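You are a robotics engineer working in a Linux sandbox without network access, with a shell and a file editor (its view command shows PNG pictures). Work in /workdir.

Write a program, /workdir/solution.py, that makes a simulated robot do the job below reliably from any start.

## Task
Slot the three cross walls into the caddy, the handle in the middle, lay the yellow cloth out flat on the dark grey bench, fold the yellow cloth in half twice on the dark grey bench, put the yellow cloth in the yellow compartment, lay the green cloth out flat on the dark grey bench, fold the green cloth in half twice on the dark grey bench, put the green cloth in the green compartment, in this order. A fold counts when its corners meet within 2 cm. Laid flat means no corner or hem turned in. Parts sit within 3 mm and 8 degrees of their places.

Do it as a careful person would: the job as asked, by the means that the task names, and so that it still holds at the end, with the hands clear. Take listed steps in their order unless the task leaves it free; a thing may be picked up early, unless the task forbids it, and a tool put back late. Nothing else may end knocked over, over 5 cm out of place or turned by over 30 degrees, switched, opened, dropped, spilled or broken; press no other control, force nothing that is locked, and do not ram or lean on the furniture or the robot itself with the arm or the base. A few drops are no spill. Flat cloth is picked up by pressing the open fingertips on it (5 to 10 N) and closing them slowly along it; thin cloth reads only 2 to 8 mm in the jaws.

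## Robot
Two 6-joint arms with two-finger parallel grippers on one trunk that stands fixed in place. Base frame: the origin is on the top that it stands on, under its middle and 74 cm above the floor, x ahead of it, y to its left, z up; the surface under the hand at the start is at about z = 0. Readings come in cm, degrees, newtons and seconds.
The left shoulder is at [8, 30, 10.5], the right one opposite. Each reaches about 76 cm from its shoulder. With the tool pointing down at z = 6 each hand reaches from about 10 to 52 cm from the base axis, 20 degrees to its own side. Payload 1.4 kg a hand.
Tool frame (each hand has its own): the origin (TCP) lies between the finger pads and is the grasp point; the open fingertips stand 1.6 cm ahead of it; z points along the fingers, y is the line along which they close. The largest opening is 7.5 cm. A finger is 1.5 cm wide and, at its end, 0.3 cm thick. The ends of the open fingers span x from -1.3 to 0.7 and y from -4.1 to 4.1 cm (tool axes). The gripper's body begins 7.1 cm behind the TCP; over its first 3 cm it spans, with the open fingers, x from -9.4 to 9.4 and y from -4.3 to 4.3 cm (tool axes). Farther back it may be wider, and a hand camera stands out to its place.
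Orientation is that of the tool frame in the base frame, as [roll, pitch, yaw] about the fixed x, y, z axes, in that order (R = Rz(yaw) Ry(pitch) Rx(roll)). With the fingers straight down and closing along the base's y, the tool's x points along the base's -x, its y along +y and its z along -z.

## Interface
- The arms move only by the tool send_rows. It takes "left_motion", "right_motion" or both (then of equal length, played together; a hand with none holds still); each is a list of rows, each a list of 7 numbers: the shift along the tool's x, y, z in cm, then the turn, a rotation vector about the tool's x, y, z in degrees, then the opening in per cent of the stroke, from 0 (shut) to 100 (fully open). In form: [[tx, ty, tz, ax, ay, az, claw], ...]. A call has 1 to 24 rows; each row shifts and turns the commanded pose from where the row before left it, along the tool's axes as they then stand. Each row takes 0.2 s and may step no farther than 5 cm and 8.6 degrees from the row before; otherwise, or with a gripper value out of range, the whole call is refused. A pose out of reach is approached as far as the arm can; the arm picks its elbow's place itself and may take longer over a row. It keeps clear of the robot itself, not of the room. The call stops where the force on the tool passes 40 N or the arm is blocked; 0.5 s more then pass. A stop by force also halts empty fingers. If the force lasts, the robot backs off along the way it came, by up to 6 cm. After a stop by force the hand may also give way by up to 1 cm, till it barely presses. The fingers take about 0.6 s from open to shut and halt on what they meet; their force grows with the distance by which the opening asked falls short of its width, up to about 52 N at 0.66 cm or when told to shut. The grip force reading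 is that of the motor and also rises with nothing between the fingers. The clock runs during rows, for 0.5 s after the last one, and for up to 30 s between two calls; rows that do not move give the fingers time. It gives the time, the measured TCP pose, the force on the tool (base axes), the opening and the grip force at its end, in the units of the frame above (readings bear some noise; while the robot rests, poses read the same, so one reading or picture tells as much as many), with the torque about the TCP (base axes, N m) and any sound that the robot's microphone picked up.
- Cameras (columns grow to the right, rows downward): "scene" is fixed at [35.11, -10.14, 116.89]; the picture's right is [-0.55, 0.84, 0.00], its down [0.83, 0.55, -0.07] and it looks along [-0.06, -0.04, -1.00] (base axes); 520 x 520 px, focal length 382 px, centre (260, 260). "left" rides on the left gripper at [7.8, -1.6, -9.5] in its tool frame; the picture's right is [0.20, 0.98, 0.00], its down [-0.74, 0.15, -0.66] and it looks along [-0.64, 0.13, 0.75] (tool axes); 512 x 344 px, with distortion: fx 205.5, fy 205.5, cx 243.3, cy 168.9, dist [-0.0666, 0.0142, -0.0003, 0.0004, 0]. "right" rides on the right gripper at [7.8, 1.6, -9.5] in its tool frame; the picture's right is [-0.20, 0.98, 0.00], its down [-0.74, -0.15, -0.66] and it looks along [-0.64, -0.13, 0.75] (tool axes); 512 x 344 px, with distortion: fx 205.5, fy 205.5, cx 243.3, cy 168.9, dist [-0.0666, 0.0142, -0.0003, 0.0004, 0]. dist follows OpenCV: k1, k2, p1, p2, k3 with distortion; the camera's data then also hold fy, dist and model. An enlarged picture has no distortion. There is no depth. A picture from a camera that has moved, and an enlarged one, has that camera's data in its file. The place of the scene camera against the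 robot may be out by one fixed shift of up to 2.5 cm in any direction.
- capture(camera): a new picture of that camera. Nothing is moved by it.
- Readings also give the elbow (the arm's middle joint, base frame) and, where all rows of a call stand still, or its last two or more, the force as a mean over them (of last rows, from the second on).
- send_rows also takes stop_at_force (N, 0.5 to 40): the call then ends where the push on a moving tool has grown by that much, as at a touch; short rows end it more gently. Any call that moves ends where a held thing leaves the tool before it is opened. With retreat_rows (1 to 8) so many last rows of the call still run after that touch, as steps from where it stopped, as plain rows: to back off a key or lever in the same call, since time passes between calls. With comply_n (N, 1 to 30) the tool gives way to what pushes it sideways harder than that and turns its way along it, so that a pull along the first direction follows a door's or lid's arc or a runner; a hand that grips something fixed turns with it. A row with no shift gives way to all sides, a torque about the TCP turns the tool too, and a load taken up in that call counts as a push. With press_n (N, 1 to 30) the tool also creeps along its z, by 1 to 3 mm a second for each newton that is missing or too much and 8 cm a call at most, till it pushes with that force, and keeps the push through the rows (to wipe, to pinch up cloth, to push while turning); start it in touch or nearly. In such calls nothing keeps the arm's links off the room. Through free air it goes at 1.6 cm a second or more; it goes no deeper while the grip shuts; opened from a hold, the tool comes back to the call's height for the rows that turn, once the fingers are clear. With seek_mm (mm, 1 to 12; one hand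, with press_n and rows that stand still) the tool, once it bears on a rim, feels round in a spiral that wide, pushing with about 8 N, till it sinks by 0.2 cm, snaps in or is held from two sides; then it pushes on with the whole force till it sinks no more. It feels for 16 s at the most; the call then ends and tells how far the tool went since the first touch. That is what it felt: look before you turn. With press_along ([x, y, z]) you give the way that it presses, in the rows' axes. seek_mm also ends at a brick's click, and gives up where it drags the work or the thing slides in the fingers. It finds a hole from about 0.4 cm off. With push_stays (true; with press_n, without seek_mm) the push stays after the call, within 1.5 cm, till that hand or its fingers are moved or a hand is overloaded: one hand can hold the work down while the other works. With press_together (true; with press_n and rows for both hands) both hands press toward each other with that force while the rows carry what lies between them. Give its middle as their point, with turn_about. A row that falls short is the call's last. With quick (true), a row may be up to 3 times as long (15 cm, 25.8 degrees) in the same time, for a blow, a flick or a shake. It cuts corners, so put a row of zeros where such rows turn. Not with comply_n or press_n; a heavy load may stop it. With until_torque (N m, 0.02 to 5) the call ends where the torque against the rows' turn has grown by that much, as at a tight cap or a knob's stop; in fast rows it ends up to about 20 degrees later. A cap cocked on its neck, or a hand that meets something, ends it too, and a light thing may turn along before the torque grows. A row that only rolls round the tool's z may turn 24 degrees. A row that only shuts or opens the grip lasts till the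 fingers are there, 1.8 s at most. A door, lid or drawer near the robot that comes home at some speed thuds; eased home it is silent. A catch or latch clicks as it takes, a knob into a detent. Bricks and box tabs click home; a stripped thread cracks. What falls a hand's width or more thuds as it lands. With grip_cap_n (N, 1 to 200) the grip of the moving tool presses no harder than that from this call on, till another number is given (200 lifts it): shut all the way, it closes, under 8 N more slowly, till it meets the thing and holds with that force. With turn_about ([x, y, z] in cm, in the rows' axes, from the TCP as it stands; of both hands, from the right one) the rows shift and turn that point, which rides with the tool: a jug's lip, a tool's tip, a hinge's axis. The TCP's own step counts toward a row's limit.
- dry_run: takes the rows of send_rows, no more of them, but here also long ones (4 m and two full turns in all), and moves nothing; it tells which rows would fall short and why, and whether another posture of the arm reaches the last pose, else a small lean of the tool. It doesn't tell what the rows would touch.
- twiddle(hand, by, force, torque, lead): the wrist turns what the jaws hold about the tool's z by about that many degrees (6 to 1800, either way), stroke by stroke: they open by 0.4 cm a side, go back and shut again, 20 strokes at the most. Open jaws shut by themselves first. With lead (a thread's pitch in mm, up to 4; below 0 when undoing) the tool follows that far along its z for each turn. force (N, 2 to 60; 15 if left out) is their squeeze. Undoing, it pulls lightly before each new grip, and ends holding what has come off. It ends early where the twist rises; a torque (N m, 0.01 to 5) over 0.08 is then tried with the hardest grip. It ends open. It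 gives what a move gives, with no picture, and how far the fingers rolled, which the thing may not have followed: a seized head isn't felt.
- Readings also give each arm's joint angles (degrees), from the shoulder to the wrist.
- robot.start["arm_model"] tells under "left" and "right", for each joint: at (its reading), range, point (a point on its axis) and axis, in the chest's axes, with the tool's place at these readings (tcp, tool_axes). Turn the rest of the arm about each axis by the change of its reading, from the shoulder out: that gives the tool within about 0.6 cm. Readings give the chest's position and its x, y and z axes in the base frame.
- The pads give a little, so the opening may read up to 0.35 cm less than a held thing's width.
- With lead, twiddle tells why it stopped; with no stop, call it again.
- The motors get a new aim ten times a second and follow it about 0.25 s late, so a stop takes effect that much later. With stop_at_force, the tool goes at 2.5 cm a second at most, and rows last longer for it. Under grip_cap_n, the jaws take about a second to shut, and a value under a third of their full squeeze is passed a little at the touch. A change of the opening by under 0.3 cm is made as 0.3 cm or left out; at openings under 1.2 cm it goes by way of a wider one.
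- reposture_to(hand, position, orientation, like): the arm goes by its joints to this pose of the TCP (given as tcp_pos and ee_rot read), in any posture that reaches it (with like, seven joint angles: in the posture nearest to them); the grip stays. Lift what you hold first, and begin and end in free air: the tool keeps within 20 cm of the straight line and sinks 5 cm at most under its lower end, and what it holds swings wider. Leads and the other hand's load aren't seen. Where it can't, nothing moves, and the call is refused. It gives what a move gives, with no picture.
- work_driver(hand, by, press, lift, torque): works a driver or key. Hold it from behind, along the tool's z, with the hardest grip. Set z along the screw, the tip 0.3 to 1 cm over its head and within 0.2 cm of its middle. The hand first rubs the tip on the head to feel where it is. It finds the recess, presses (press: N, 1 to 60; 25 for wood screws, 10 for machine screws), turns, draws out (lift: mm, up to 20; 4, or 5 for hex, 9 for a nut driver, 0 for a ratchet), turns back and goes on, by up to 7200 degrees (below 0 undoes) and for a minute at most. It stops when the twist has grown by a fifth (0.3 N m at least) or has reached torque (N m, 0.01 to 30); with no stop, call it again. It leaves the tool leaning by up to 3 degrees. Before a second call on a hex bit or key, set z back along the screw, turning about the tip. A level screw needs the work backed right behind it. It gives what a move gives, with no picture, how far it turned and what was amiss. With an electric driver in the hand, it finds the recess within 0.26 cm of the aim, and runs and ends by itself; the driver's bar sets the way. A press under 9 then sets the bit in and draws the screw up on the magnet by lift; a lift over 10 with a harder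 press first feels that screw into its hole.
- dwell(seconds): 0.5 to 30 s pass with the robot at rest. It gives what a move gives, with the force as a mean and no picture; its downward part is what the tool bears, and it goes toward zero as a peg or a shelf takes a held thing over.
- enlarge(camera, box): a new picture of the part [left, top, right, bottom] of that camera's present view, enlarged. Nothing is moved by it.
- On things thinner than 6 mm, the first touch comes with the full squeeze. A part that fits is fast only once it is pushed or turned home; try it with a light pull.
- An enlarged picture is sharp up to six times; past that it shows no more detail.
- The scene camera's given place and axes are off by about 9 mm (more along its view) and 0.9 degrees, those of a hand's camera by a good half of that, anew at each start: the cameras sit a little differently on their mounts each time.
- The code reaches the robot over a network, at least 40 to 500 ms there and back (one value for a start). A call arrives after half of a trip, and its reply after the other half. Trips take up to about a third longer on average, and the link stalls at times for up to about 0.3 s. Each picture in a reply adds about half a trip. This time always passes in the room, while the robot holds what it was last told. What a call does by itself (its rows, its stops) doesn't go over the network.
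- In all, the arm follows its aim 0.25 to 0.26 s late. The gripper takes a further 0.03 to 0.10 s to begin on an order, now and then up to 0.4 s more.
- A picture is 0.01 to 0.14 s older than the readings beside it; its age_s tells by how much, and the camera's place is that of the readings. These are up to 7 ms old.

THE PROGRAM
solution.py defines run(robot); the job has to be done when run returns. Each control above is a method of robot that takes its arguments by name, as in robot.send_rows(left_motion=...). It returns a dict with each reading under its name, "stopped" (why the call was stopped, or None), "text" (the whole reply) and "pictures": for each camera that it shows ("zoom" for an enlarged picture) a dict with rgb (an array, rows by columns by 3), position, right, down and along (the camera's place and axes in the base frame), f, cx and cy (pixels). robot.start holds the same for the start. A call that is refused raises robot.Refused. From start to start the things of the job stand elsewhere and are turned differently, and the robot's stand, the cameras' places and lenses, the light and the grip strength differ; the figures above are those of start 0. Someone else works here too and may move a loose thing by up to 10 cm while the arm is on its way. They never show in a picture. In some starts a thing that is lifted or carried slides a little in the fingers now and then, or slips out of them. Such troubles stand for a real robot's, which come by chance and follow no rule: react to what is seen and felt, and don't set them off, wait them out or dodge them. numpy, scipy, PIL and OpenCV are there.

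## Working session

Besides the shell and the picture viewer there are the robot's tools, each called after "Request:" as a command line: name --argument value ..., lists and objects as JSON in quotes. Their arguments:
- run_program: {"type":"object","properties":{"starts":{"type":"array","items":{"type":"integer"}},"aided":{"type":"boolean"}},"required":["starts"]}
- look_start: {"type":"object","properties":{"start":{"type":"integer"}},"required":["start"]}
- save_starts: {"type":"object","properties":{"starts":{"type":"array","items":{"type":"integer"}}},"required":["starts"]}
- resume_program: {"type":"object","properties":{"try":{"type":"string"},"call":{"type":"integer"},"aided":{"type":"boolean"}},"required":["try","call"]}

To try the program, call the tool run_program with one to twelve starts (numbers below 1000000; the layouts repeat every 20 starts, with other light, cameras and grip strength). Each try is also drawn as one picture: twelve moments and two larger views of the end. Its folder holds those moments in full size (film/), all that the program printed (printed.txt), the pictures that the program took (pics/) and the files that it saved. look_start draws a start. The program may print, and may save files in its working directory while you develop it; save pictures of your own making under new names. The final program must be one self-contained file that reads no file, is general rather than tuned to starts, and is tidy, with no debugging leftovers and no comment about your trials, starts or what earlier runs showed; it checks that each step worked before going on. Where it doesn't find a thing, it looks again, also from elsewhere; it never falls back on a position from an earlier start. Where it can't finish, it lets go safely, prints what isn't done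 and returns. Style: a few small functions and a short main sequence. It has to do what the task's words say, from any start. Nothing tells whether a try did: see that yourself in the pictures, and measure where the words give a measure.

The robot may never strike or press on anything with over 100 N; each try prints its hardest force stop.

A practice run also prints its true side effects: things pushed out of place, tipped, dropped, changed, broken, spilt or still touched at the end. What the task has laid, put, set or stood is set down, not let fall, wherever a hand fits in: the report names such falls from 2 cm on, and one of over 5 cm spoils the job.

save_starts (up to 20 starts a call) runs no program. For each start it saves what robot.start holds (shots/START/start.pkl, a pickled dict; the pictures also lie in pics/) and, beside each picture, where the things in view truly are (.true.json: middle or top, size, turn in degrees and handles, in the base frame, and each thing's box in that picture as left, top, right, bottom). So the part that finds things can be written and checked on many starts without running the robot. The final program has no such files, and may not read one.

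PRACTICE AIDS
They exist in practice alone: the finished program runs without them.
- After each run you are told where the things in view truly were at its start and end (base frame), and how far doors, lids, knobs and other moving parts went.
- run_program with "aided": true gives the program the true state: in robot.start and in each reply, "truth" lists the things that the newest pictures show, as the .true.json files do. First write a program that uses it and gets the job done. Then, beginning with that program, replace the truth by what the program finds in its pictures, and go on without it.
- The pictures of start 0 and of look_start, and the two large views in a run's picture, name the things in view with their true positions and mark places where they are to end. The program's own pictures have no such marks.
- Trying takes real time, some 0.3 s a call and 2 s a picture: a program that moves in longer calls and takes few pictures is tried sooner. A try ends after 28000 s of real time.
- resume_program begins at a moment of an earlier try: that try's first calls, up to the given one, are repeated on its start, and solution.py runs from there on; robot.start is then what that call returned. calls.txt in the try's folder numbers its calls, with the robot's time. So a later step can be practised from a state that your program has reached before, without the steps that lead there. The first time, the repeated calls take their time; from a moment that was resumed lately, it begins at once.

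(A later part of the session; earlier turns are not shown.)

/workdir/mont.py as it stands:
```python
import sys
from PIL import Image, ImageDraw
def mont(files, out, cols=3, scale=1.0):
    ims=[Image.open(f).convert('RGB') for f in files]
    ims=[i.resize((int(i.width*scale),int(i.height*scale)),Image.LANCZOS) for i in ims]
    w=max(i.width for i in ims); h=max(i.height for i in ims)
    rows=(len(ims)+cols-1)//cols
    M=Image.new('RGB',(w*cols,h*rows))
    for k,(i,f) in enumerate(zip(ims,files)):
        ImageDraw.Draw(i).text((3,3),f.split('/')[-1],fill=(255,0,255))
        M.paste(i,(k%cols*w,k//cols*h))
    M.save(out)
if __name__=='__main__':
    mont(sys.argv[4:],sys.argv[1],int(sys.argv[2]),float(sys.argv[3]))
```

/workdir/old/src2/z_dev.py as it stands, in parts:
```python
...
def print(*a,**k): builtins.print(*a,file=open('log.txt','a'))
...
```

```bash
cd /workdir; cat > cj.py <<'E'
import numpy as np, itertools
D={342:([[42.2,-1.9,0.7],[41.6,-1.8,0.9],[41.2,-1.1,1.4],[41.4,-1.0,0.6]],[[22.9,-2.1,0.7],[22.7,-1.8,1.3],[22.8,-0.8,1.8],[22.6,-0.8,0.6]]),
343:([[46.5,-1.9,0.7],[46.3,-1.8,1.1],[45.9,-1.2,1.4],[45.9,-1.1,0.6]],[[27.6,-2.3,0.7],[27.6,-2.1,1.0],[26.9,-1.3,1.5],[27.3,-1.3,0.6]]),
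344:([[41.0,-2.7,0.7],[41.2,-2.5,0.8],[41.2,-1.6,1.1],[40.0,-1.8,0.6]],[[22.6,-3.0,0.8],[22.4,-2.8,0.9],[22.3,-1.5,1.5],[22.3,-1.8,0.6]]),
345:([[42.0,-3.0,0.6],[42.1,-2.5,1.0],[42.9,-0.5,1.6],[40.5,-1.3,0.6]],[[23.2,-2.5,1.1],[22.8,-2.3,1.1],[22.7,-0.7,2.0],[22.4,-1.6,0.6]]),
346:([[40.8,-2.7,0.7],[40.8,-2.2,0.8],[40.8,-1.5,1.4],[40.6,-1.5,0.6]],[[22.5,-2.2,0.8],[22.3,-2.3,1.1],[22.1,-1.4,1.2],[22.0,-1.0,0.6]]),
347:([[42.2,-2.2,0.7],[41.7,-2.1,1.2],[41.4,-1.0,1.5],[41.7,-1.0,0.6]],[[22.6,-1.6,0.7],[21.8,-2.1,1.4],[21.8,-0.3,1.8],[22.3,-0.4,0.6]]),
348:([[42.0,-2.3,0.7],[41.8,-2.1,0.9],[41.6,-1.2,1.0],[40.8,-1.6,0.6]],[[23.4,-1.9,0.7],[23.2,-1.9,0.9],[22.6,-0.9,1.5],[23.1,-1.3,0.6]]),
349:([[40.6,-2.6,0.7],[40.5,-2.3,0.8],[40.1,-1.8,1.4],[40.0,-1.5,0.6]],[[22.9,-1.9,1.0],[22.1,-1.9,1.0],[21.7,-1.3,1.6],[22.4,-1.2,0.6]]),
350:([[41.4,-2.2,0.8],[41.0,-2.1,0.9],[40.7,-1.2,1.6],[41.0,-1.3,0.6]],[[23.6,-1.7,0.7],[22.9,-1.6,0.9],[22.5,-1.1,1.1],[22.8,-1.0,0.6]]),
351:([[47.5,-2.1,0.7],[47.0,-1.9,1.0],[46.9,-1.0,1.5],[46.8,-1.4,0.6]],[[27.6,-2.3,0.7],[27.2,-2.1,1.2],[26.7,-1.4,1.7],[26.8,-1.4,0.6]]),
352:([[41.8,-2.2,0.9],[42.1,-1.7,0.8],[41.7,-1.1,1.0],[41.1,-1.2,0.6]],[[22.7,-2.1,1.1],[22.3,-1.9,1.1],[22.0,-1.4,1.3],[22.0,-1.2,0.6]]),
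353:([[46.0,-2.9,0.8],[46.5,-2.6,1.1],[46.4,-1.6,1.6],[45.5,-1.7,0.6]],[[28.5,-1.8,0.7],[27.8,-2.4,0.7],[28.1,-0.9,1.0],[27.7,-0.6,0.6]])}
for s,v in D.items():
    print(s,[round(max(np.linalg.norm(np.subtract(a,b)) for a,b in itertools.combinations(c,2)),2) for c in v], [np.round(np.subtract(c[1:],c[0])[:,:2],1).tolist() for c in v])
E
python3 cj.py; ls runs/090_start345 runs/090_start345/pics | head -150; cat src/h_cloth.py
```

```text
342 [np.float64(1.46), np.float64(1.71)] [[[-0.6, 0.1], [-1.0, 0.8], [-0.8, 0.9]], [[-0.2, 0.3], [-0.1, 1.3], [-0.3, 1.3]]]
343 [np.float64(1.16), np.float64(1.46)] [[[-0.2, 0.1], [-0.6, 0.7], [-0.6, 0.8]], [[0.0, 0.2], [-0.7, 1.0], [-0.3, 1.0]]]
344 [np.float64(1.4), np.float64(1.68)] [[[0.2, 0.2], [0.2, 1.1], [-1.0, 0.9]], [[-0.2, 0.2], [-0.3, 1.5], [-0.3, 1.2]]]
345 [np.float64(2.84), np.float64(2.07)] [[[0.1, 0.5], [0.9, 2.5], [-1.5, 1.7]], [[-0.4, 0.2], [-0.5, 1.8], [-0.8, 0.9]]]
346 [np.float64(1.39), np.float64(1.42)] [[[0.0, 0.5], [0.0, 1.2], [-0.2, 1.2]], [[-0.2, -0.1], [-0.4, 0.8], [-0.5, 1.2]]]
347 [np.float64(1.65), np.float64(1.94)] [[[-0.5, 0.1], [-0.8, 1.2], [-0.5, 1.2]], [[-0.8, -0.5], [-0.8, 1.3], [-0.3, 1.2]]]
348 [np.float64(1.39), np.float64(1.51)] [[[-0.2, 0.2], [-0.4, 1.1], [-1.2, 0.7]], [[-0.2, 0.0], [-0.8, 1.0], [-0.3, 0.6]]]
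349 [np.float64(1.26), np.float64(1.47)] [[[-0.1, 0.3], [-0.5, 0.8], [-0.6, 1.1]], [[-0.8, 0.0], [-1.2, 0.6], [-0.5, 0.7]]]
350 [np.float64(1.46), np.float64(1.32)] [[[-0.4, 0.1], [-0.7, 1.0], [-0.4, 0.9]], [[-0.7, 0.1], [-1.1, 0.6], [-0.8, 0.7]]]
351 [np.float64(1.49), np.float64(1.62)] [[[-0.5, 0.2], [-0.6, 1.1], [-0.7, 0.7]], [[-0.4, 0.2], [-0.9, 0.9], [-0.8, 0.9]]]
352 [np.float64(1.26), np.float64(1.24)] [[[0.3, 0.5], [-0.1, 1.1], [-0.7, 1.0]], [[-0.4, 0.2], [-0.7, 0.7], [-0.7, 0.9]]]
353 [np.float64(1.58), np.float64(1.81)] [[[0.5, 0.3], [0.4, 1.3], [-0.5, 1.2]], [[-0.7, -0.6], [-0.4, 0.9], [-0.8, 1.2]]]
runs/090_start345:
calls.txt
film
film.png
pics
printed.txt
solution.py

runs/090_start345/pics:
000_left.json
000_left.png
000_right.json
000_right.png
000_scene.json
000_scene.png
003_zoom.json
003_zoom.png
006_left.json
006_left.png
007_right.json
007_right.png
009_left.json
009_left.png
010_right.json
010_right.png
013_left.json
013_left.png
014_right.json
014_right.png
017_scene.json
017_scene.png
020_right.json
020_right.png
029_left.json
029_left.png
030_zoom.json
030_zoom.png
034_right.json
034_right.png
035_zoom.json
035_zoom.png
036_right.json
036_right.png
041_right.json
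041_right.png
042_zoom.json
042_zoom.png
045_zoom.json
045_zoom.png
047_right.json
047_right.png
048_zoom.json
048_zoom.png
052_right.json
052_right.png
061_left.json
061_left.png
062_zoom.json
062_zoom.png
066_right.json
066_right.png
067_zoom.json
067_zoom.png
068_right.json
068_right.png
072_right.json
072_right.png
073_zoom.json
073_zoom.png
077_zoom.json
077_zoom.png
079_right.json
079_right.png
080_zoom.json
080_zoom.png
084_right.json
084_right.png
092_left.json
092_left.png
093_zoom.json
093_zoom.png
097_right.json
097_right.png
098_zoom.json
098_zoom.png
099_right.json
099_right.png
104_right.json
104_right.png
105_zoom.json
105_zoom.png
108_zoom.json
108_zoom.png
110_right.json
110_right.png
111_zoom.json
111_zoom.png
115_right.json
115_right.png
129_right.json
129_right.png
133_scene.json
133_scene.png
143_zoom.json
143_zoom.png
146_left.json
146_left.png
147_right.json
147_right.png
170_zoom.json
170_zoom.png
184_zoom.json
184_zoom.png
203_zoom.json
203_zoom.png
210_right.json
210_right.png
229_right.json
229_right.png
231_right.json
231_right.png
233_right.json
233_right.png
253_zoom.json
253_zoom.png
255_scene.json
255_scene.png
256_zoom.json
256_zoom.png
271_zoom.json
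271_zoom.png
285_zoom.json
285_zoom.png
309_zoom.json
309_zoom.png
313_scene.json
313_scene.png
321_scene.json
321_scene.png
330_zoom.json
330_zoom.png
332_left.json
332_left.png
333_right.json
333_right.png
356_zoom.json
356_zoom.png
371_zoom.json
371_zoom.png
389_zoom.json


# ---------------------------------------------------------------- seeing the cloths

SIDE, CELL = 28.2, .2
CREASED = 2.3  # the most by which creases shorten a side of a cloth that lies flat
DIAGONALS = np.array([[1, 1, 0], [-1, 1, 0], [-1, -1, 0], [1, -1, 0.]])


class Patch(Placed):
    """A cloth's outline, with the rectangle round it. Its x lies as near to `toward` as it can, and across a strip."""

    def __init__(self, grid, mask, toward):
        points = self.points = grid[mask] * [1, 1, 0]
        self.area, self.depths = len(points) * CELL ** 2, CELL * ndimage.distance_transform_edt(mask)[mask]
        middle, size, angle = cv2.minAreaRect(np.float32(points[:, :2]))
        self.strip = max(size) > 1.5 * min(size)
        self.angle = toward + wrap(angle + 90 * (size[0] > size[1]) - toward, 180 if self.strip else 90)
        self.origin, self.axes = at(middle), turn(self.angle * UP)
        local = (points - self.origin) @ self.axes
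        self.size = np.ptp(local, axis=0)[:2] + CELL
        reach = local @ DIAGONALS.T
        self.corners = np.array([points[r > r.max() - CELL].mean(0) for r in reach.T]) + CELL / 2 * DIAGONALS @ self.axes.T

    @property
    def sides(self):
        return np.linalg.norm(self.corners - np.roll(self.corners, 1, 0), axis=1)

    @property
    def bow(self):
        """How far the cloth's middle lies off that of its corners, along x and y: away from a hem that is hollow."""
        return (self.points.mean(0) - self.corners.mean(0)) @ self.axes[:, :2]

    def filled(self, tip, radius):
        """The share of a disc round this point that the cloth covers: a quarter at a corner."""
        return (np.linalg.norm(self.points - tip, axis=1) < radius).sum() * CELL ** 2 / (np.pi * radius ** 2)

    def lies_flat(self, slack=1.):
        """Whether the outline lacks no more than `slack` of a side, and none of its corners is cut off."""
        return (self.area > (SIDE - .6 * slack) ** 2 and self.sides.min() > SIDE - slack
                and max(self.filled(corner, 2.5) for corner in self.corners) < .38)

    def neighbours(self):
        """The two neighbouring tips that look most like corners of the cloth, the left one first as seen from its middle."""
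        hull, found = cv2.approxPolyDP(cv2.convexHull(np.float32(self.points[:, :2])), .8, True)[:, 0], []
        for left, right in itertools.permutations(map(at, hull), 2):
            outward, span = unit(np.cross(left - right, UP)), dist(left, right)
            beyond = ((self.points - left) @ outward > 0).mean()
            blunt = sum(max(self.filled(tip, 5) - .26, 0) for tip in (left, right))
            found.append((blunt + beyond - .2 * outward[0] * self.area / SIDE ** 2 - min(span, SIDE) / 200
                          + max(13 - span, span - 30, 0), len(found), left, right))
        return min(found)[2:]


def cloth_patch(cell, view, colour, toward, least=40):
    """The largest patch of this colour on the bench, or None."""
    grid = ground_grid((-25, -102), (62, 2), CELL, .15)
    mask = view.sample(grid, tints(view)[colour]) > .5
    for body in (cell.caddy, cell.rest):
        mask &= ~within((grid - body.origin) @ body.axes, *(body.high.max(0)[:2] + 1.2)).astype(bool)
    labels, _ = ndimage.label(ndimage.binary_opening(mask, iterations=2))
    sizes = np.bincount(labels.ravel(), minlength=2)[1:]
    if sizes.max() * CELL ** 2 < least:
        return None
    return Patch(grid, ndimage.binary_fill_holes(labels == 1 + sizes.argmax()), toward)


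def see_cloth(cell, colour, expected, toward=0.):
    """The cloth from above, with the arms out of the way of the place where it is expected."""
    for _ in range(4):
        aside = expected[1] < -42
        cell.stand_aside(*((35, -5, 36) if aside else ()))
        view = cell.overhead(None if aside else expected + 24 * DIAGONALS)
        patch = cloth_patch(cell, view, colour, toward) or cloth_patch(cell, cell.overhead(), colour, toward)
        if patch is None:
            expected = at([30, -85 - expected[1]])
        elif (patch.origin[1] < -42) == aside and (aside or dist(patch.origin, expected) < 9):
            note(f'  see {colour} at {patch.origin[:2]} {patch.angle:.1f} size {patch.size} area {patch.area:.0f} bow {patch.bow} sides {patch.sides} fill {A(*[patch.filled(c, 2.5) for c in patch.corners])} {true_cloth(cell, colour, patch)}')  # dev
            keep_patch(view, patch)  # dev
            return patch
        else:
            expected = patch.origin
    raise Trouble(f'the {colour} cloth was not found')


def sight_hem(cell, view, colour, corner, outward, inward, inset, doubt=3.5, whole=True):
    """The point of the hem at `inset` from this corner, as a hand's picture shows it.
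    It is taken as expected where it is hidden or, if it has to be seen `whole`, at the picture's edge."""
    expected = corner + inset * inward
    grid = ground_grid(np.minimum(corner, expected) - doubt - 1, np.maximum(corner, expected) + doubt + 1, .1, .2)
    labels, _ = ndimage.label(ndimage.binary_opening(view.sample(grid, tints(view)[colour]) > .5))
    points = grid[labels == 1 + np.argmax(np.bincount(labels.ravel(), minlength=2)[1:])] * [1, 1, 0]
    if len(points) < 100:
        raise Lost(f'the {colour} cloth is not where it was')
    reach = points @ unit(outward - inward)
    tip = points[reach > reach.max() - .15].mean(0)
    band = points[abs((points - tip) @ inward - inset) < .5]
    found = tip + inset * inward + max((band - tip) @ outward, default=9) * outward
    ring = np.array([p + .5 * heading(a) for p in (tip, found) for a in range(0, 360, 45)])
    hidden = any((body.cast(view.origin, ring - view.origin)[0] < 1).any() for body in (cell.caddy, *cell.screens()))
    im = view.rgb.copy(); [cv2.circle(im, tuple(int(x) for x in view.pixels(p + .2 * UP)), 3, (255, 0, 255), 1) for p in (tip, found)]; keep_image(im, 's')  # dev
    note(f'   hem {(found - expected)[:2]} hidden {hidden} held {view.holds(view.pixels(ring)).all()}')  # dev
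    if hidden or whole and not view.holds(view.pixels(ring)).all():
        return expected
    if dist(tip, corner) > doubt:
        raise Lost(f'a corner of the {colour} cloth is not where it was')
    return found if dist(found, expected) < doubt + inset else expected


# ---------------------------------------------------------------- handling the cloths

PRESS, HELD, GENTLE = 8., .1, 3


def pin(arm, pose, opening=0., force=6.):
    """Hold cloth down with the fingertips."""
    arm.move(*arm.route(*raised(pose, 2), 9, opening))
    arm.move(pose, step=.7)
    bear([arm], force)


def unpin(arm, *stops):
    bear([arm], 0)
    arm.move((at(arm.pose[0], 6),), *stops, step=2.5)


def press(spots, force=PRESS):
    """Bring open fingertips down on the bench at a pose for each arm, till both fingers of each hand bear."""
    drive({arm: [raised(pose, 1.5)] for arm, pose in spots.items()}, step=2)
    settle(*spots, within=.15, tries=2)
    drive({arm: [pose] for arm, pose in spots.items()}, step=.5)
    for arm in spots: log(arm, 'touch')  # dev
    bear(spots, force)
    rolls, last = dict.fromkeys(spots, 1.2), dict.fromkeys(spots, 0.)
    for _ in range(6):
        plans = {}
        for arm in spots:
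            (tip, axes), axis = arm.aim, unit(np.cross(UP, arm.aim[1][:, 1]))
            moment, lack = arm.read('moment') @ axis, force - arm.read('wrist_force')[2]
            log(arm, f'level {moment:.2f} push {arm.push:.1f}')  # dev
            roll = np.sign(moment) * (abs(moment) > .016 * arm.opening and rolls[arm] > .4)
            rolls[arm] /= 2 if roll * last[arm] < 0 else 1
            if roll or lack > 2.5:
                arm.push = min(arm.push + np.clip(lack / 3, 0, 1.5), force + 5)
                plans[arm], last[arm] = [(tip - .03 * UP, turn(roll * rolls[arm] * axis) @ axes)], roll or last[arm]
        if not plans:
            break
        drive(plans)


def pinch(spots, way, opening, force=PRESS, widths=(HELD, 2), stack=0.):
    """Gather cloth between pressed fingertips. Along `way` one finger sweeps while the other pins; with none, both sweep.
    Cloth that reads outside `widths` lacks a layer or has bunched, and is spread out again."""
    press(spots, force)
    aims = {arm: arm.aim for arm in spots}

    def sweep(*stages, speed=.35, **how):
        for _ in range(3):
            try:
                return drive({arm: [(tip + .6 * (opening - max(width, 1)) * way,
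                                     turn(np.degrees(stack / max(width, 2) - stack / opening) * np.cross(way, UP)) @ axes, width)
                                    for width in stages] for arm, (tip, axes) in aims.items()}, step=.5, grip=speed, **how)
            except Slipped:
                for arm in spots:
                    arm.opening = min(arm.opening, arm.width)
                bear(spots, force)
                stages = stages[-1:]

    sweep(*np.linspace(opening, 1.3, 4)[1:])
    sweep(0, speed=STROKE, grip_cap_n=GENTLE)
    sweep(0)
    for arm in spots: log(arm, 'pinched')  # dev
    held = {arm: (at(arm.pose[0], tip[2]), axes) for arm, (tip, axes) in spots.items()}
    taken = all(widths[0] <= arm.width <= widths[1] for arm in spots)
    bear(spots, 0)
    if not taken or min(arm.width for arm in spots) < HELD:
        tr('missed', spots)  # dev
        bear(spots, PRESS / 2)
        sweep(opening, speed=.7)
        bear(spots, 0)
        raise Lost('the fingers did not get all the layers')
    return held


def take_hems(cell, colour, corners, way, inset, depth, **how):
    """Pinch up `depth` of the hem from which `way` leads into the cloth. Each arm has a corner and tool axes that face in from it."""
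    inward, opening = {arm: unit(np.cross(axes[:, 1], UP)) for arm, (_, axes) in corners.items()}, depth + .7

    def over(arm, along, height):
        corner, axes = corners[arm]
        return arm.reaching(corner + along * inward[arm] + height * UP, arm.attitude(corner, axes))

    drive({arm: arm.route(*over(arm, inset - 5, 8), 10, opening) for arm in corners})
    drive({arm: [over(arm, inset - 1.3, 5.5)] for arm in corners})
    hems = {arm: sight_hem(cell, look(arm), colour, corner, -way, inward[arm], inset) for arm, (corner, _) in corners.items()}
    tr('before')  # dev
    held = pinch({arm: (hems[arm] + (depth - opening / 2) * way + (.05 + .6 * axes[:, 2] @ inward[arm]) * UP, axes)
                  for arm, (_, axes) in corners.items()}, way, opening, **how)
    tr('pinched', corners)  # dev
    return held


def haul(plans, **how):
    """Move hands that hold cloth; layers that settle in the fingers stop the robot, which then goes on."""
    for _ in range(4):
        try:
            drive(plans, **how)
            plans = dict.fromkeys(plans, [])
        except Slipped:
            arm, stops = next(iter(plans.items()))
            nearest = int(np.argmin([np.linalg.norm(stop[0] - arm.aim[0]) for stop in stops]))
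            plans = {arm: stops[nearest:] for arm, stops in plans.items()}
        if min(arm.width for arm in plans) < HELD:
            break
        if not any(plans.values()):
            return
    raise Slipped('the cloth is not in the fingers')


def along(spots, way, *steps):
    """Stops for each arm from its pose: so far along `way`, so high, and with the fingertips trailing by so many degrees."""
    return {arm: [(tip + ahead * way + height * UP, turn(tilt * np.cross(UP, way)) @ axes, *opening)
< truncated lines 386-406 >
...loth turns that is drawn along `path` by the point `grip`, given from its middle."""
    turned = 0.
    for step in np.diff(path, axis=0):
        turned += np.degrees(np.cross(turn(turned * UP) @ grip, step)[2] / (patch.size @ patch.size / 14 + grip @ grip))
    return turned


def drag(arm, path, by=0.):
    """Draw cloth along the path under shut fingertips, which turn by this angle on the way."""
    yaw = bearing(path.mean(0) - arm.base)
    poses = [arm.reaching(p, arm.attitude(p, tool(yaw + turned))) for p, turned in zip(path, np.linspace(-by / 2, by / 2, len(path)))]
    pin(arm, poses[0], force=4)
    arm.move(*poses[1:], step=1.8)
    unpin(arm)


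def slide(cell, patch, goal, by):
    """Draw the cloth to the goal, by a point that leads and turns it by this angle on the way."""
    way, by, found = unit(goal - patch.origin), np.clip(by, -55, 55), []
    inner = patch.points[patch.depths > min(3, .7 * patch.depths.max())]
    for grip in np.unique(inner.round(), axis=0) - patch.origin:
        path = np.linspace(patch.origin + grip, goal + turn(by * UP) @ grip, 10)
        if all(19 < dist(p, cell.right.base) < 58 for p in path):
            found.append((abs(trail(patch, grip, path) - by) - grip @ way + 20 * max(3 - grip @ way, 0), len(found), path))
    if not found:
        raise Trouble('the cloth is out of reach')
    note(f' slide {patch.origin} -> {goal} by {by:.0f} cost {min(found)[0]:.0f} path {min(found)[2][[0, -1], :2].ravel()}')  # dev
    drag(cell.right, min(found)[2], by)


def tug(cell, patch):
    """Draw the slack out of the cloth's shortest side, by its corner that is farther from the arm."""
    side = patch.sides.argmin()
    other, tip = sorted(patch.corners[[side - 1, side]], key=lambda corner: dist(corner, cell.right.base))
    outward = unit(tip - patch.origin)
    note(f' tug {tip}')  # dev
    drag(cell.right, tip - 4 * outward + np.outer([0, 1.6], unit(tip - other) + outward))


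def swivel(cell, patch, goal, by):
    """Turn a cloth by this angle and bring it to the goal, under two pressed fingertips."""
    arm, period = cell.right, 180 if patch.strip else 90
    yaw = patch.angle + period * round((bearing(patch.origin - arm.base) - by / 2 - patch.angle) / period)
    arm.move(*arm.route(patch.origin + 3 * UP, tool(yaw), 9, STROKE))
    press({arm: (patch.origin + .1 * UP, tool(yaw))})
    (start, axes), more = arm.aim, by * 1.04
    arm.move((at([(start[0] + goal[0]) / 2, min(start[1], goal[1])], start[2]), turn(.8 * more * UP) @ axes),
             (at(goal, start[2]), turn(more * UP) @ axes), step=1.2, spin=3)
    log(arm, f'swivelled {by:.0f}')  # dev
    unpin(arm)


def bring(cell, colour, patch, goal, angle, slack=2.):
    """Bring a folded cloth to the goal, with its outline's x at this angle; gives its outline there."""
    for _ in range(6):
        if dist(patch.origin, goal) < slack and abs(patch.angle - angle) < 4 * slack:
            break
        by = (angle - patch.angle) / (1 if abs(angle - patch.angle) < 110 else 2)
        swivel(cell, patch, goal, by)
        patch = see_cloth(cell, colour, goal, patch.angle + .8 * by)
    return patch


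# ---------------------------------------------------------------- laying flat, folding and putting away


def spread(cell, colour, patch):
    """Take the cloth by two neighbouring corners, draw it taut, lift it till it hangs and lay it down trailing.
    Tells whether it did: corners that lie awkwardly are only brought round."""
    arms, (left, right) = cell.arms, patch.neighbours()
    angle, place = bearing(np.cross(left - right, UP)), at([cell.right.base[0] + 37, cell.caddy.origin[1] - 29])
    note(f' spread {left} {right} angle {angle:.0f}'); DEV['F'] = (place, 0); keep_patch(DEV['view'], patch, [left, right])  # dev
    if abs(angle) > 15 or dist((left + right) / 2, place) > 5:
        by = np.clip(-angle, -100, 100)
        swivel(cell, patch, place - turn(-angle * UP) @ ((left + right) / 2 - patch.origin), by)
        return False

    def line(x, span, lean):
        return {arm: (place + [x, arm.side * span / 2, 0], tool(-90 * arm.side, lean + 5 * arm.side)) for arm in arms}

    corners = {arm: (corner, tool(angle - 90 * arm.side, 30 + 5 * arm.side)) for arm, corner in zip(arms, (left, right))}
    held = take_hems(cell, colour, corners, -heading(angle), 2.2, 3.4 if patch.area > .55 * SIDE ** 2 else 5.2)
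    haul(along(held, -X, (0, 4, 0)), step=1.4)
    for span in np.arange(min(dist(*[tip for tip, _ in held.values()]), SIDE - 4) - 1, SIDE - 1, 1.5):
        haul(along(line(-2, span, 30), -X, (0, 8, 0)), step=1.4)
        taut = dist(*[arm.pose[0] for arm in arms])
        note(f'   span {span:.1f} taut {taut:.1f} w {[a.width for a in arms]}')  # dev
        if taut < span - 1:
            break
    haul(along(line(0, taut - .6, 30), -X, (-5, 20, 10), (-9, 30, 18)), step=2)
    tr('hung', arms); keep_image(cell.overhead().rgb, 'h')  # dev
    haul(along(line(3, taut - .6, 25), -X, (-3, 25.5, 18), (2, 23, 18), (13, 12, 15)), step=1.5)
    haul(along(line(-23.5, taut, 10), -X, (-5.3, 2.5, 12), (-3.3, 1.5, 12)), step=1.)
    lay_hems(line(-23.5, taut, 10), -X, 3.3, 12)
    drive(along(line(-23.5, taut + 6, 10), -X, (-10, 11, 0)), step=2.5)
    return True


def work_place(cell):
    """Where the cloths are folded: beside the caddy, in reach of both hands."""
    return at([cell.right.base[0] + 26.5, cell.caddy.origin[1] - 17.5 - SIDE / 2])


def lay_flat(cell, colour):
    """Bring the cloth, flat and square, to the work place. A hollow hem goes to the far side, to end on top of the fold."""
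    goal, expected, toward = work_place(cell), at([25, -62]), 0.
    tugs, slack, untugged = 0, 1.5, 0.
    for attempt in range(24):
        patch = see_cloth(cell, colour, expected, toward)
        if patch.sides.sum() < untugged + .6:  # what a tug does not draw out is a crease
            slack = min(slack + .4, CREASED)
        expected, toward, untugged, off = goal, 0., 0., dist(patch.origin, goal)
        by = 90 * (patch.bow[0] > 0) * np.sign(patch.bow[1]) - patch.angle
        try:
            if off > 11:
                if patch.origin[0] < goal[0] - 9 and patch.origin[1] < -36:
                    expected = at([goal[0], patch.origin[1] + 4])
                slide(cell, patch, expected, -patch.angle)
            elif patch.area > .8 * SIDE ** 2 and not patch.lies_flat(slack) and tugs < 4:
                tugs, untugged = tugs + 1, patch.sides.sum()
                tug(cell, patch)
            elif not patch.lies_flat(CREASED):
                tugs = 0 if spread(cell, colour, patch) else tugs
            elif off > 3 + attempt / 10 or abs(by) > 9 + attempt / 3:
                expected, toward, tugs = goal - 28 * Y, -by / 2, 0
                slide(cell, patch, expected, by / 2)
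            else:
                return patch
        except (Lost, Stopped) as trouble:
            cell.recover(trouble)
    raise Trouble(f'the {colour} cloth could not be laid flat')


def check_fold(patch, size):
    """The outline of a folded cloth, which is to have this size."""
    if (patch.size > np.add(size, 2.4)).any() or patch.area < .85 * np.prod(size):
        raise Lost('the fold is not even')
    return patch


def fold_once(cell, colour, patch):
    """Pinch up the cloth's middle line at both ends, lift it till the halves hang together, and lay them down.
    Gives the strip, with its x toward the hems."""
    arms, way, opening = cell.arms, -patch.axes[:, 0], 5.
    inward = {arm: -arm.side * patch.axes[:, 1] for arm in arms}
    sides = dict(zip(arms, (patch.corners[[0, 1]], patch.corners[[3, 2]])))
    spots = {arm: (sides[arm].mean(0), tool(patch.angle - 90, lean)) for arm, lean in zip(arms, (20, 8))}

    def ends(arm, corners):
        view = look(arm)
        return [sight_hem(cell, view, colour, corner, end * way, inward[arm], .3) for corner, end in zip(corners, (-1, 1))]

    drive({arm: arm.route(*raised(spot, 9), 10, opening) for arm, spot in spots.items()})
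    for arm in arms:
        spots[arm] = np.mean(ends(arm, sides[arm]), 0) + 1.7 * inward[arm] + .1 * UP, spots[arm][1]
    DEV['F'] = (patch.origin, patch.angle); tr('before')  # dev
    held = pinch(spots, 0 * way, opening, widths=(.155, .3))
    held = {arm: (tip - .3 * inward[arm], axes) for arm, (tip, axes) in held.items()}
    tr('pinched', arms[:1])  # dev
    hang, place = (SIDE - opening) / 2, work_place(cell) + 1.5 * X
    haul(along(held, way, (0, 4, 0), (0, 8, 4), (-3, hang + 1.5, 10)), step=1.4)
    middle = at(np.mean([tip for tip, _ in held.values()], 0))
    held = {arm: carried(pose, (middle, patch.axes), (place, np.eye(3))) for arm, pose in held.items()}
    DEV['F'] = (place, 0)  # dev
    haul(along(held, -X, (-9, hang + 2.7, 12)), step=1.4)
    tr('hung', arms[:1])  # dev
    haul(along(held, -X, (.5, hang - .6, 16), (4.7, hang - 3, 20), (10.7, 3.2, 20), (13.5, .8, 20)), step=1.2)
    tr('down', arms[:1])  # dev
    drive(along(held, -X, (14.7, 1.2, 20, 3)), grip=.8)
    drive(along({arm: (tip + arm.side * Y, axes) for arm, (tip, axes) in held.items()}, -X, (14.4, 7, 10), (6, 10, 5)), step=2)
    strip = see_cloth(cell, colour, place - 7 * X)
    tr('done')  # dev
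    return check_fold(strip, (SIDE / 2, SIDE))


def take_end(cell, colour, strip, inset, depth):
    """Pinch up the strip's right end near its two corners, while the left hand pins the other end."""
    way, inward = -strip.axes[:, 1], -strip.axes[:, 0]
    pin(cell.left, (strip.corners[3] + 2.5 * inward - 2 * way + .1 * UP, tool(bearing(-way), 20)))
    try:
        held = take_hems(cell, colour, {cell.right: (strip.corners[0], tool(bearing(inward), 5))}, way, inset, depth,
                         force=11, widths=(.26, .95), stack=.15)
        haul(along(held, way, (1.7, 3.3, 3)), step=1.4)
        return held[cell.right]
    finally:
        unpin(cell.left)
        cell.stand_aside(right=None)


def fold_twice(cell, colour, patch):
    """Carry the strip's right end over and lay it on the left end, corners on corners."""
    arm, inset, depth = cell.right, 4., 4.3
    for attempt in itertools.count():
        patch = bring(cell, colour, patch, work_place(cell), -180, 3)
        DEV['F'] = (patch.origin, patch.angle + 90)  # dev
        try:
            start, axes = take_end(cell, colour, patch, inset, depth)
            break
        except (Lost, Stopped) as trouble:
            if attempt == 3:
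                raise
            cell.recover(trouble)
            patch = see_cloth(cell, colour, work_place(cell), -180)
    way, inward, corner = -patch.axes[:, 1], -patch.axes[:, 0], patch.corners[3]
    tr('unpinned', [arm])  # dev
    haul(along({arm: (start, axes)}, way, (4.5, 6.3, 5), (7.7, 8.3, 7), (10.4, 9, 9)), step=1.4)
    for doubt, *steps in ((6, (-11, 8.8, 18), (-8.1, 6.9, 18)), (2.5, (-6.2, 4.8, 18), (-4.7, 2.7, 18)), (1.5, (-depth, 1.5, 18))):
        with contextlib.suppress(Lost):
            shift = sight_hem(cell, look(arm), colour, corner, way, inward, .3, doubt, whole=False) - .3 * inward - corner
            corner = corner + (shift if arm.aim[0][2] > 5 else shift @ way * way)  # low down, the fold no longer rolls sideways
        tr(f'sight{doubt}')  # dev
        hem = {arm: (corner + (inset + .15) * inward, axes)}
        haul(along(hem, way, *steps), step=1.2)
    tr('down', [arm])  # dev
    lay_hems(hem, way, depth)
    edge = {arm: (corner + 1.5 * inward, axes)}
    drive(along(edge, way, (-7, 4.5, 0), (-7, 1.5, 0)), step=1.5)
    iron(edge, way)
    tr('ironed', [arm])  # dev
    arm.move((corner - 10 * way + inward + 11 * UP,), step=2.5)
    packet = see_cloth(cell, colour, patch.origin + 7 * way, bearing(-way))
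    tr('done')  # dev
    return check_fold(packet, (SIDE / 2, SIDE / 2))


def blade(yaw, lean):
    """Tool axes with the fingers leaning toward `yaw`, one above the other."""
    return tool(yaw, lean) @ turn(-90 * UP)


def scoop(cell, patch, depth, least):
    """Push the cloth, fold first, onto the left hand's lower finger, and grip all its layers."""
    left, right, wide, gap = *cell.arms, 3.2, 1.7
    way, fold, axes = patch.axes[:, 0], patch.corners[[0, 3]].mean(0), blade(patch.angle + 180, 55)

    def jaws(height, opening):
        return fold + gap * way + height * UP - (opening / 2 + .3) * axes[:, 1], axes, opening

    left.move(*left.route(*jaws(1.5, wide)[:2], 14, wide))
    settle(left, tries=2)
    left.move(jaws(0, wide), step=.4)
    bear([left], 3)
    log(left, 'down'); tr('before')  # dev
    pin(right, (fold - 5 * way + .3 * UP, tool(patch.angle, 15)), STROKE, 5)
    right.move((right.aim[0] + (gap + depth) * way,), step=.5)
    log(right, 'pushed'); tr('under', [left])  # dev
    unpin(right, (fold - 12 * way + 12 * UP,))
    bear([left], 0)
    left.move(jaws(.3, 0), (), grip=1)
    log(left, 'gripped'); tr('pinched', [left])  # dev
    if left.width < least:
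        left.move(jaws(.3, wide), (jaws(.3, wide)[0] - 3 * axes[:, 2],), step=1, grip=1)
        raise Lost('the fingers did not get the whole fold')


def draw_in(cell, middle, yaw):
    """Draw the held cloth over the side of the caddy into the compartment round `middle`."""
    arm, way, end = cell.left, heading(yaw + 90), 5.2
    path = [(middle + ahead * way + height * UP, blade(yaw - 90, lean))
            for ahead, height, lean in ((-19, 11, 40), (-12, 13, 30), (end - 7.5, 10, 30), (end - 3.5, 6.5, 30), (end, 2.6, 30))]
    haul({arm: [raised(arm.aim, 3), *path[:3]]}, step=1.4, spin=4)
    DEV['F'] = (middle, yaw + 90)  # dev
    haul({arm: path[3:]}, step=1.2, spin=4)
    tip, axes = arm.aim
    arm.move((tip - .5 * axes[:, 1], axes, 1.8), (tip - .5 * axes[:, 1] - 6 * axes[:, 2],), grip=.8, step=1)
    arm.move((at(arm.aim[0], 13),), step=2)


def put_in(cell, colour, patch):
    """Turn the cloth's fold toward its compartment and put it in."""
    stage(cell, colour, 'in', p=patch)  # dev
    cell.find_caddy()
    middle, yaw = cell.caddy.point((1 if colour == 'yellow' else -1) * PITCH / 2, 0, 0), wrap(bearing(cell.caddy.axes[:, 0]), 180)
    place = at([cell.right.base[0] + 24, cell.caddy.origin[1] - 31])
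    angle = yaw - 270  # turning clockwise draws the top layer toward its corner
    for depth, least in ((3.2, .19), (3.9, .18), (4.6, HELD), (4.6, HELD)):
        patch = bring(cell, colour, patch, place, angle)
        DEV['F'] = (patch.origin, patch.angle)  # dev
        try:
            scoop(cell, patch, depth, least)
            draw_in(cell, middle, yaw)
        except (Lost, Stopped) as trouble:
            cell.recover(trouble)
        cell.stand_aside()
        keep_image(cell.overhead(cell.caddy.corners()).rgb, 'e'); tr('done')  # dev
        patch = cloth_patch(cell, cell.overhead(place + 26 * DIAGONALS), colour, angle, 8)
        if patch is None:
            return
        if patch.area < .2 * SIDE ** 2:
            break
    raise Trouble(f'the {colour} cloth did not go into its compartment')
```

View /workdir/runs/090_start345/film.png

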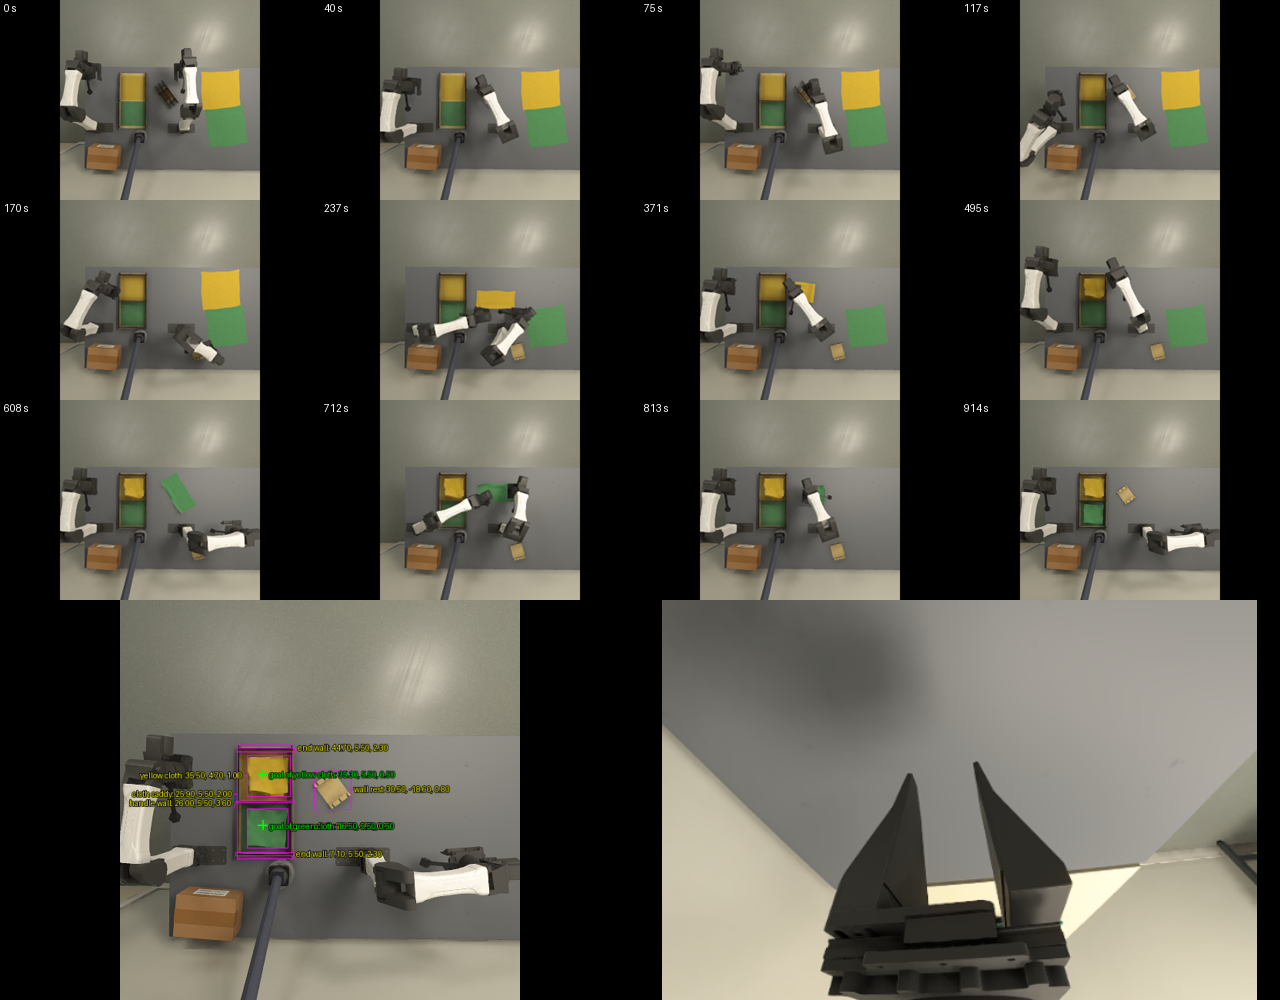

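```bash
cd /workdir; P=runs/090_start345/pics; python3 mont.py m345.png 4 0.62 $P/143_zoom.png $P/170_zoom.png $P/184_zoom.png $P/203_zoom.png $P/210_right.png $P/229_right.png $P/231_right.png $P/233_right.png $P/253_zoom.png $P/256_zoom.png $P/271_zoom.png $P/285_zoom.png $P/309_zoom.png $P/356_zoom.png $P/371_zoom.png $P/389_zoom.png; sed -n 143,312p runs/090_start345/calls.txt | cut -c1-150 | head -60; sed -n '/^def along/,/^def trail/p' src/h_cloth.py; cat src/i_main.py
```

```text
143 250.6 s send_rows
144 251.4 s send_rows
145 252.6 s send_rows
146 253.8 s send_rows
147 255.0 s send_rows
148 256.4 s send_rows
149 261.8 s send_rows
150 264.0 s send_rows
151 265.4 s send_rows
152 266.6 s send_rows
153 270.9 s send_rows
154 271.0 s enlarge
155 276.6 s send_rows
156 279.1 s send_rows
157 279.9 s send_rows
158 281.0 s send_rows
159 282.2 s send_rows
160 283.4 s send_rows
161 284.8 s send_rows
162 285.6 s send_rows
163 286.4 s send_rows
164 287.2 s send_rows
165 288.0 s send_rows
166 293.4 s send_rows
167 295.7 s send_rows
168 297.1 s send_rows
169 298.3 s send_rows
170 302.8 s send_rows
171 302.9 s enlarge
172 308.2 s send_rows
173 309.4 s send_rows
174 310.8 s send_rows
175 314.9 s send_rows
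176 315.9 s send_rows
177 315.9 s capture
178 317.2 s send_rows
179 318.4 s send_rows
180 319.6 s send_rows
181 320.8 s send_rows
182 322.2 s send_rows
183 323.0 s send_rows
184 323.9 s send_rows
185 324.8 s send_rows
186 327.8 s send_rows
187 329.1 s send_rows
188 329.9 s send_rows
189 331.4 s send_rows
190 332.6 s send_rows
191 333.9 s send_rows
192 335.1 s send_rows
193 340.2 s send_rows
194 342.6 s send_rows
195 342.7 s capture
196 344.6 s send_rows
197 344.6 s capture
198 346.5 s send_rows
199 346.6 s capture
200 347.8 s send_rows
201 349.3 s send_rows
202 351.3 s send_rows
def along(spots, way, *steps):
    """Stops for each arm from its pose: so far along `way`, so high, and with the fingertips trailing by so many degrees."""
    return {arm: [(tip + ahead * way + height * UP, turn(tilt * np.cross(UP, way)) @ axes, *opening)
                  for ahead, height, tilt, *opening in steps] for arm, (tip, axes) in spots.items()}


def iron(hems, way):
    """Sweep a finger of each hand out to a pose on the hem, low enough to unroll it, and press it flat."""
    drive(along(hems, way, (-1.5, 1.5, -5), (.2, 1.5, -5)), step=.7)
    drive(along(hems, way, (.8, .6, -5), (.8, .3, -5)), step=.3)
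    bear(hems, PRESS)
    send({arm: [arm.row(inverse(arm.base, *arm.command))] * 5 for arm in hems})
    bear(hems, 0)
    drive(along(hems, way, (.8, 4.5, -5)), step=1.5)


def lay_hems(hems, way, depth, tilt=18):
    """Let go of hems that are held low, `depth` short of their poses, and smooth them out to there."""
    drive(along(hems, way, (1 - depth, 1.8, tilt, 3)), grip=.8)
    iron(hems, way)


def trail(patch, grip, path):


# ---------------------------------------------------------------- the job


def fold_cloth(cell, colour):
    """Lay a cloth flat and fold it twice; after a fold that failed it is laid flat anew. Gives its outline."""
    for _ in range(4):
        try:
            stage(cell, colour, 'flat')  # dev
            patch = lay_flat(cell, colour)
            stage(cell, colour, 'once', p=patch)  # dev
            strip = fold_once(cell, colour, patch)
            stage(cell, colour, 'twice', p=strip)  # dev
            return fold_twice(cell, colour, strip)
        except (Lost, Stopped) as trouble:
            cell.recover(trouble)
    raise Trouble(f'the {colour} cloth could not be folded')


def stow_cloth(cell, colour):
    put_in(cell, colour, fold_cloth(cell, colour))


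STEPS = [('measure the arms and cameras', survey),
         ('find the walls', Cell.find_rest),
         ('slot the handle wall', slot_wall, 0),
         ('slot the far end wall', slot_wall, 1),
         ('slot the near end wall', slot_wall, -1),
         ('move the wall rest aside', park_rest),
         ('fold and put away the yellow cloth', stow_cloth, 'yellow'),
         ('fold and put away the green cloth', stow_cloth, 'green'),
         ('put the wall rest back', return_rest),
         ('draw the hands clear', Cell.stand_aside)]


def run(robot):
    cell = Cell(robot)
    DEV['cell'] = cell  # dev
    for done, (_, step, *what) in enumerate(STEPS):
        try:
            step(cell, *what)
        except Exception as trouble:
            note('TROUBLE', traceback.format_exc())  # dev
            print(f'Gave up: {trouble}. Not done:', ', '.join(name for name, *_ in STEPS[done:]))
            cell.let_go()
            return
    mark(cell, 'end')  # dev
    print('All done.')
```

View /workdir/m345.png

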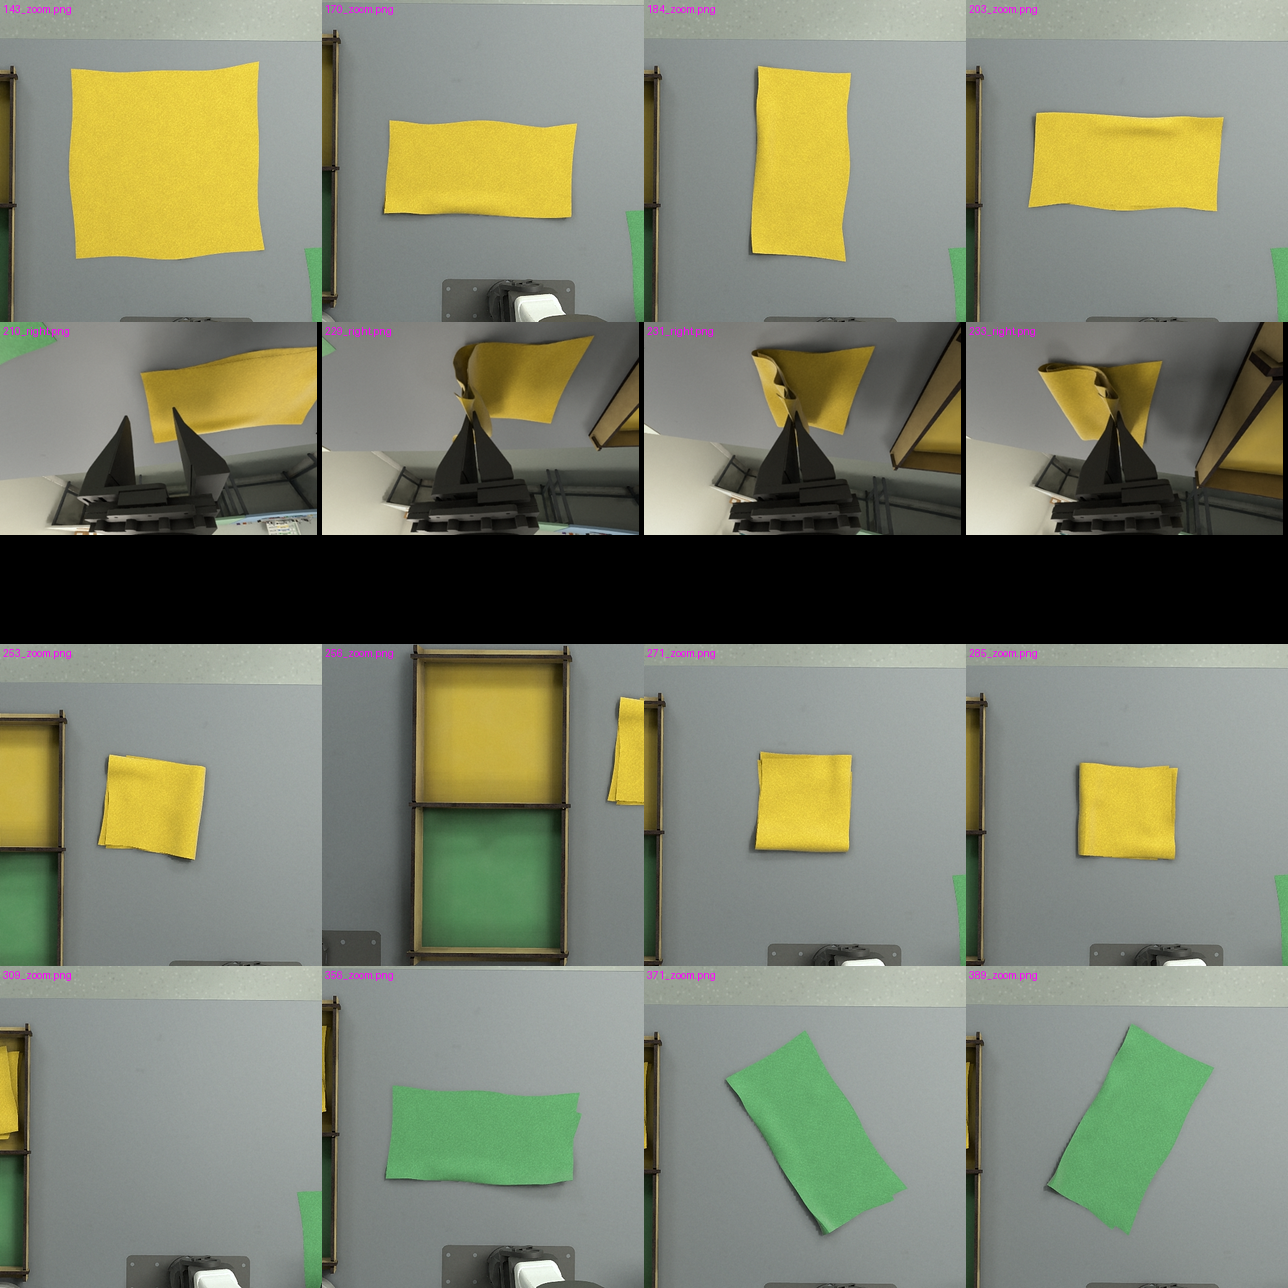

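```bash
cd /workdir; cat >> cj.py <<'E'
print()
C=np.array([c for v in D.values() for c in v])
print('mean offsets',np.round((C-C[:,:1]).mean(0),2).tolist(),'sd',np.round((C-C[:,:1]).std(0),2).tolist())
def worst(C): return np.max([np.linalg.norm(C[:,a]-C[:,b],axis=1) for a,b in itertools.combinations(range(4),2)],0)
for dx in (-.3,0,.2,.4):
    for dy in (-.6,-.4,-.2,0,.2):
        E=C.copy(); E[:,1:3]+=[dx,dy,0]; w=np.sort(worst(E))
        print(dx,dy,round(w.mean(),2),np.round(w[-5:],2))
E
python3 cj.py | tail -22; cmp solution.py old/tidy3.py && cmp solution.py runs/090_start345/solution.py && echo same
```

```text
mean offsets [[0.0, 0.0, 0.0], [-0.27, 0.14, 0.23], [-0.46, 1.1, 0.67], [-0.63, 1.0, -0.17]] sd [[0.0, 0.0, 0.0], [0.33, 0.25, 0.2], [0.48, 0.41, 0.27], [0.3, 0.25, 0.13]]
-0.3 -0.6 1.65 [1.84 1.96 2.33 2.41 2.56]
-0.3 -0.4 1.58 [1.77 1.85 2.21 2.39 2.4 ]
-0.3 -0.2 1.59 [1.71 2.   2.01 2.21 2.58]
-0.3 0 1.65 [1.81 1.81 2.04 2.17 2.76]
-0.3 0.2 1.76 [1.93 1.95 2.16 2.33 2.94]
0 -0.6 1.66 [1.87 1.99 2.4  2.49 2.61]
0 -0.4 1.54 [1.8  1.84 2.2  2.3  2.63]
0 -0.2 1.51 [1.61 1.9  2.   2.12 2.67]
0 0 1.57 [1.71 1.81 1.94 2.07 2.84]
0 0.2 1.66 [1.86 1.86 2.02 2.25 3.02]
0.2 -0.6 1.71 [1.98 2.03 2.42 2.45 2.79]
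0.2 -0.4 1.57 [1.84 1.84 2.22 2.27 2.81]
0.2 -0.2 1.5 [1.7  1.86 2.02 2.08 2.85]
0.2 0 1.54 [1.71 1.83 1.9  2.03 2.91]
0.2 0.2 1.62 [1.84 1.86 1.95 2.21 3.08]
0.4 -0.6 1.79 [2.09 2.11 2.44 2.45 2.98]
0.4 -0.4 1.64 [1.95 1.97 2.25 2.26 3.  ]
0.4 -0.2 1.54 [1.85 1.85 2.06 2.06 3.03]
0.4 0 1.55 [1.76 1.87 1.88 2.01 3.08]
0.4 0.2 1.62 [1.88 1.88 1.9  2.2  3.16]
same
```

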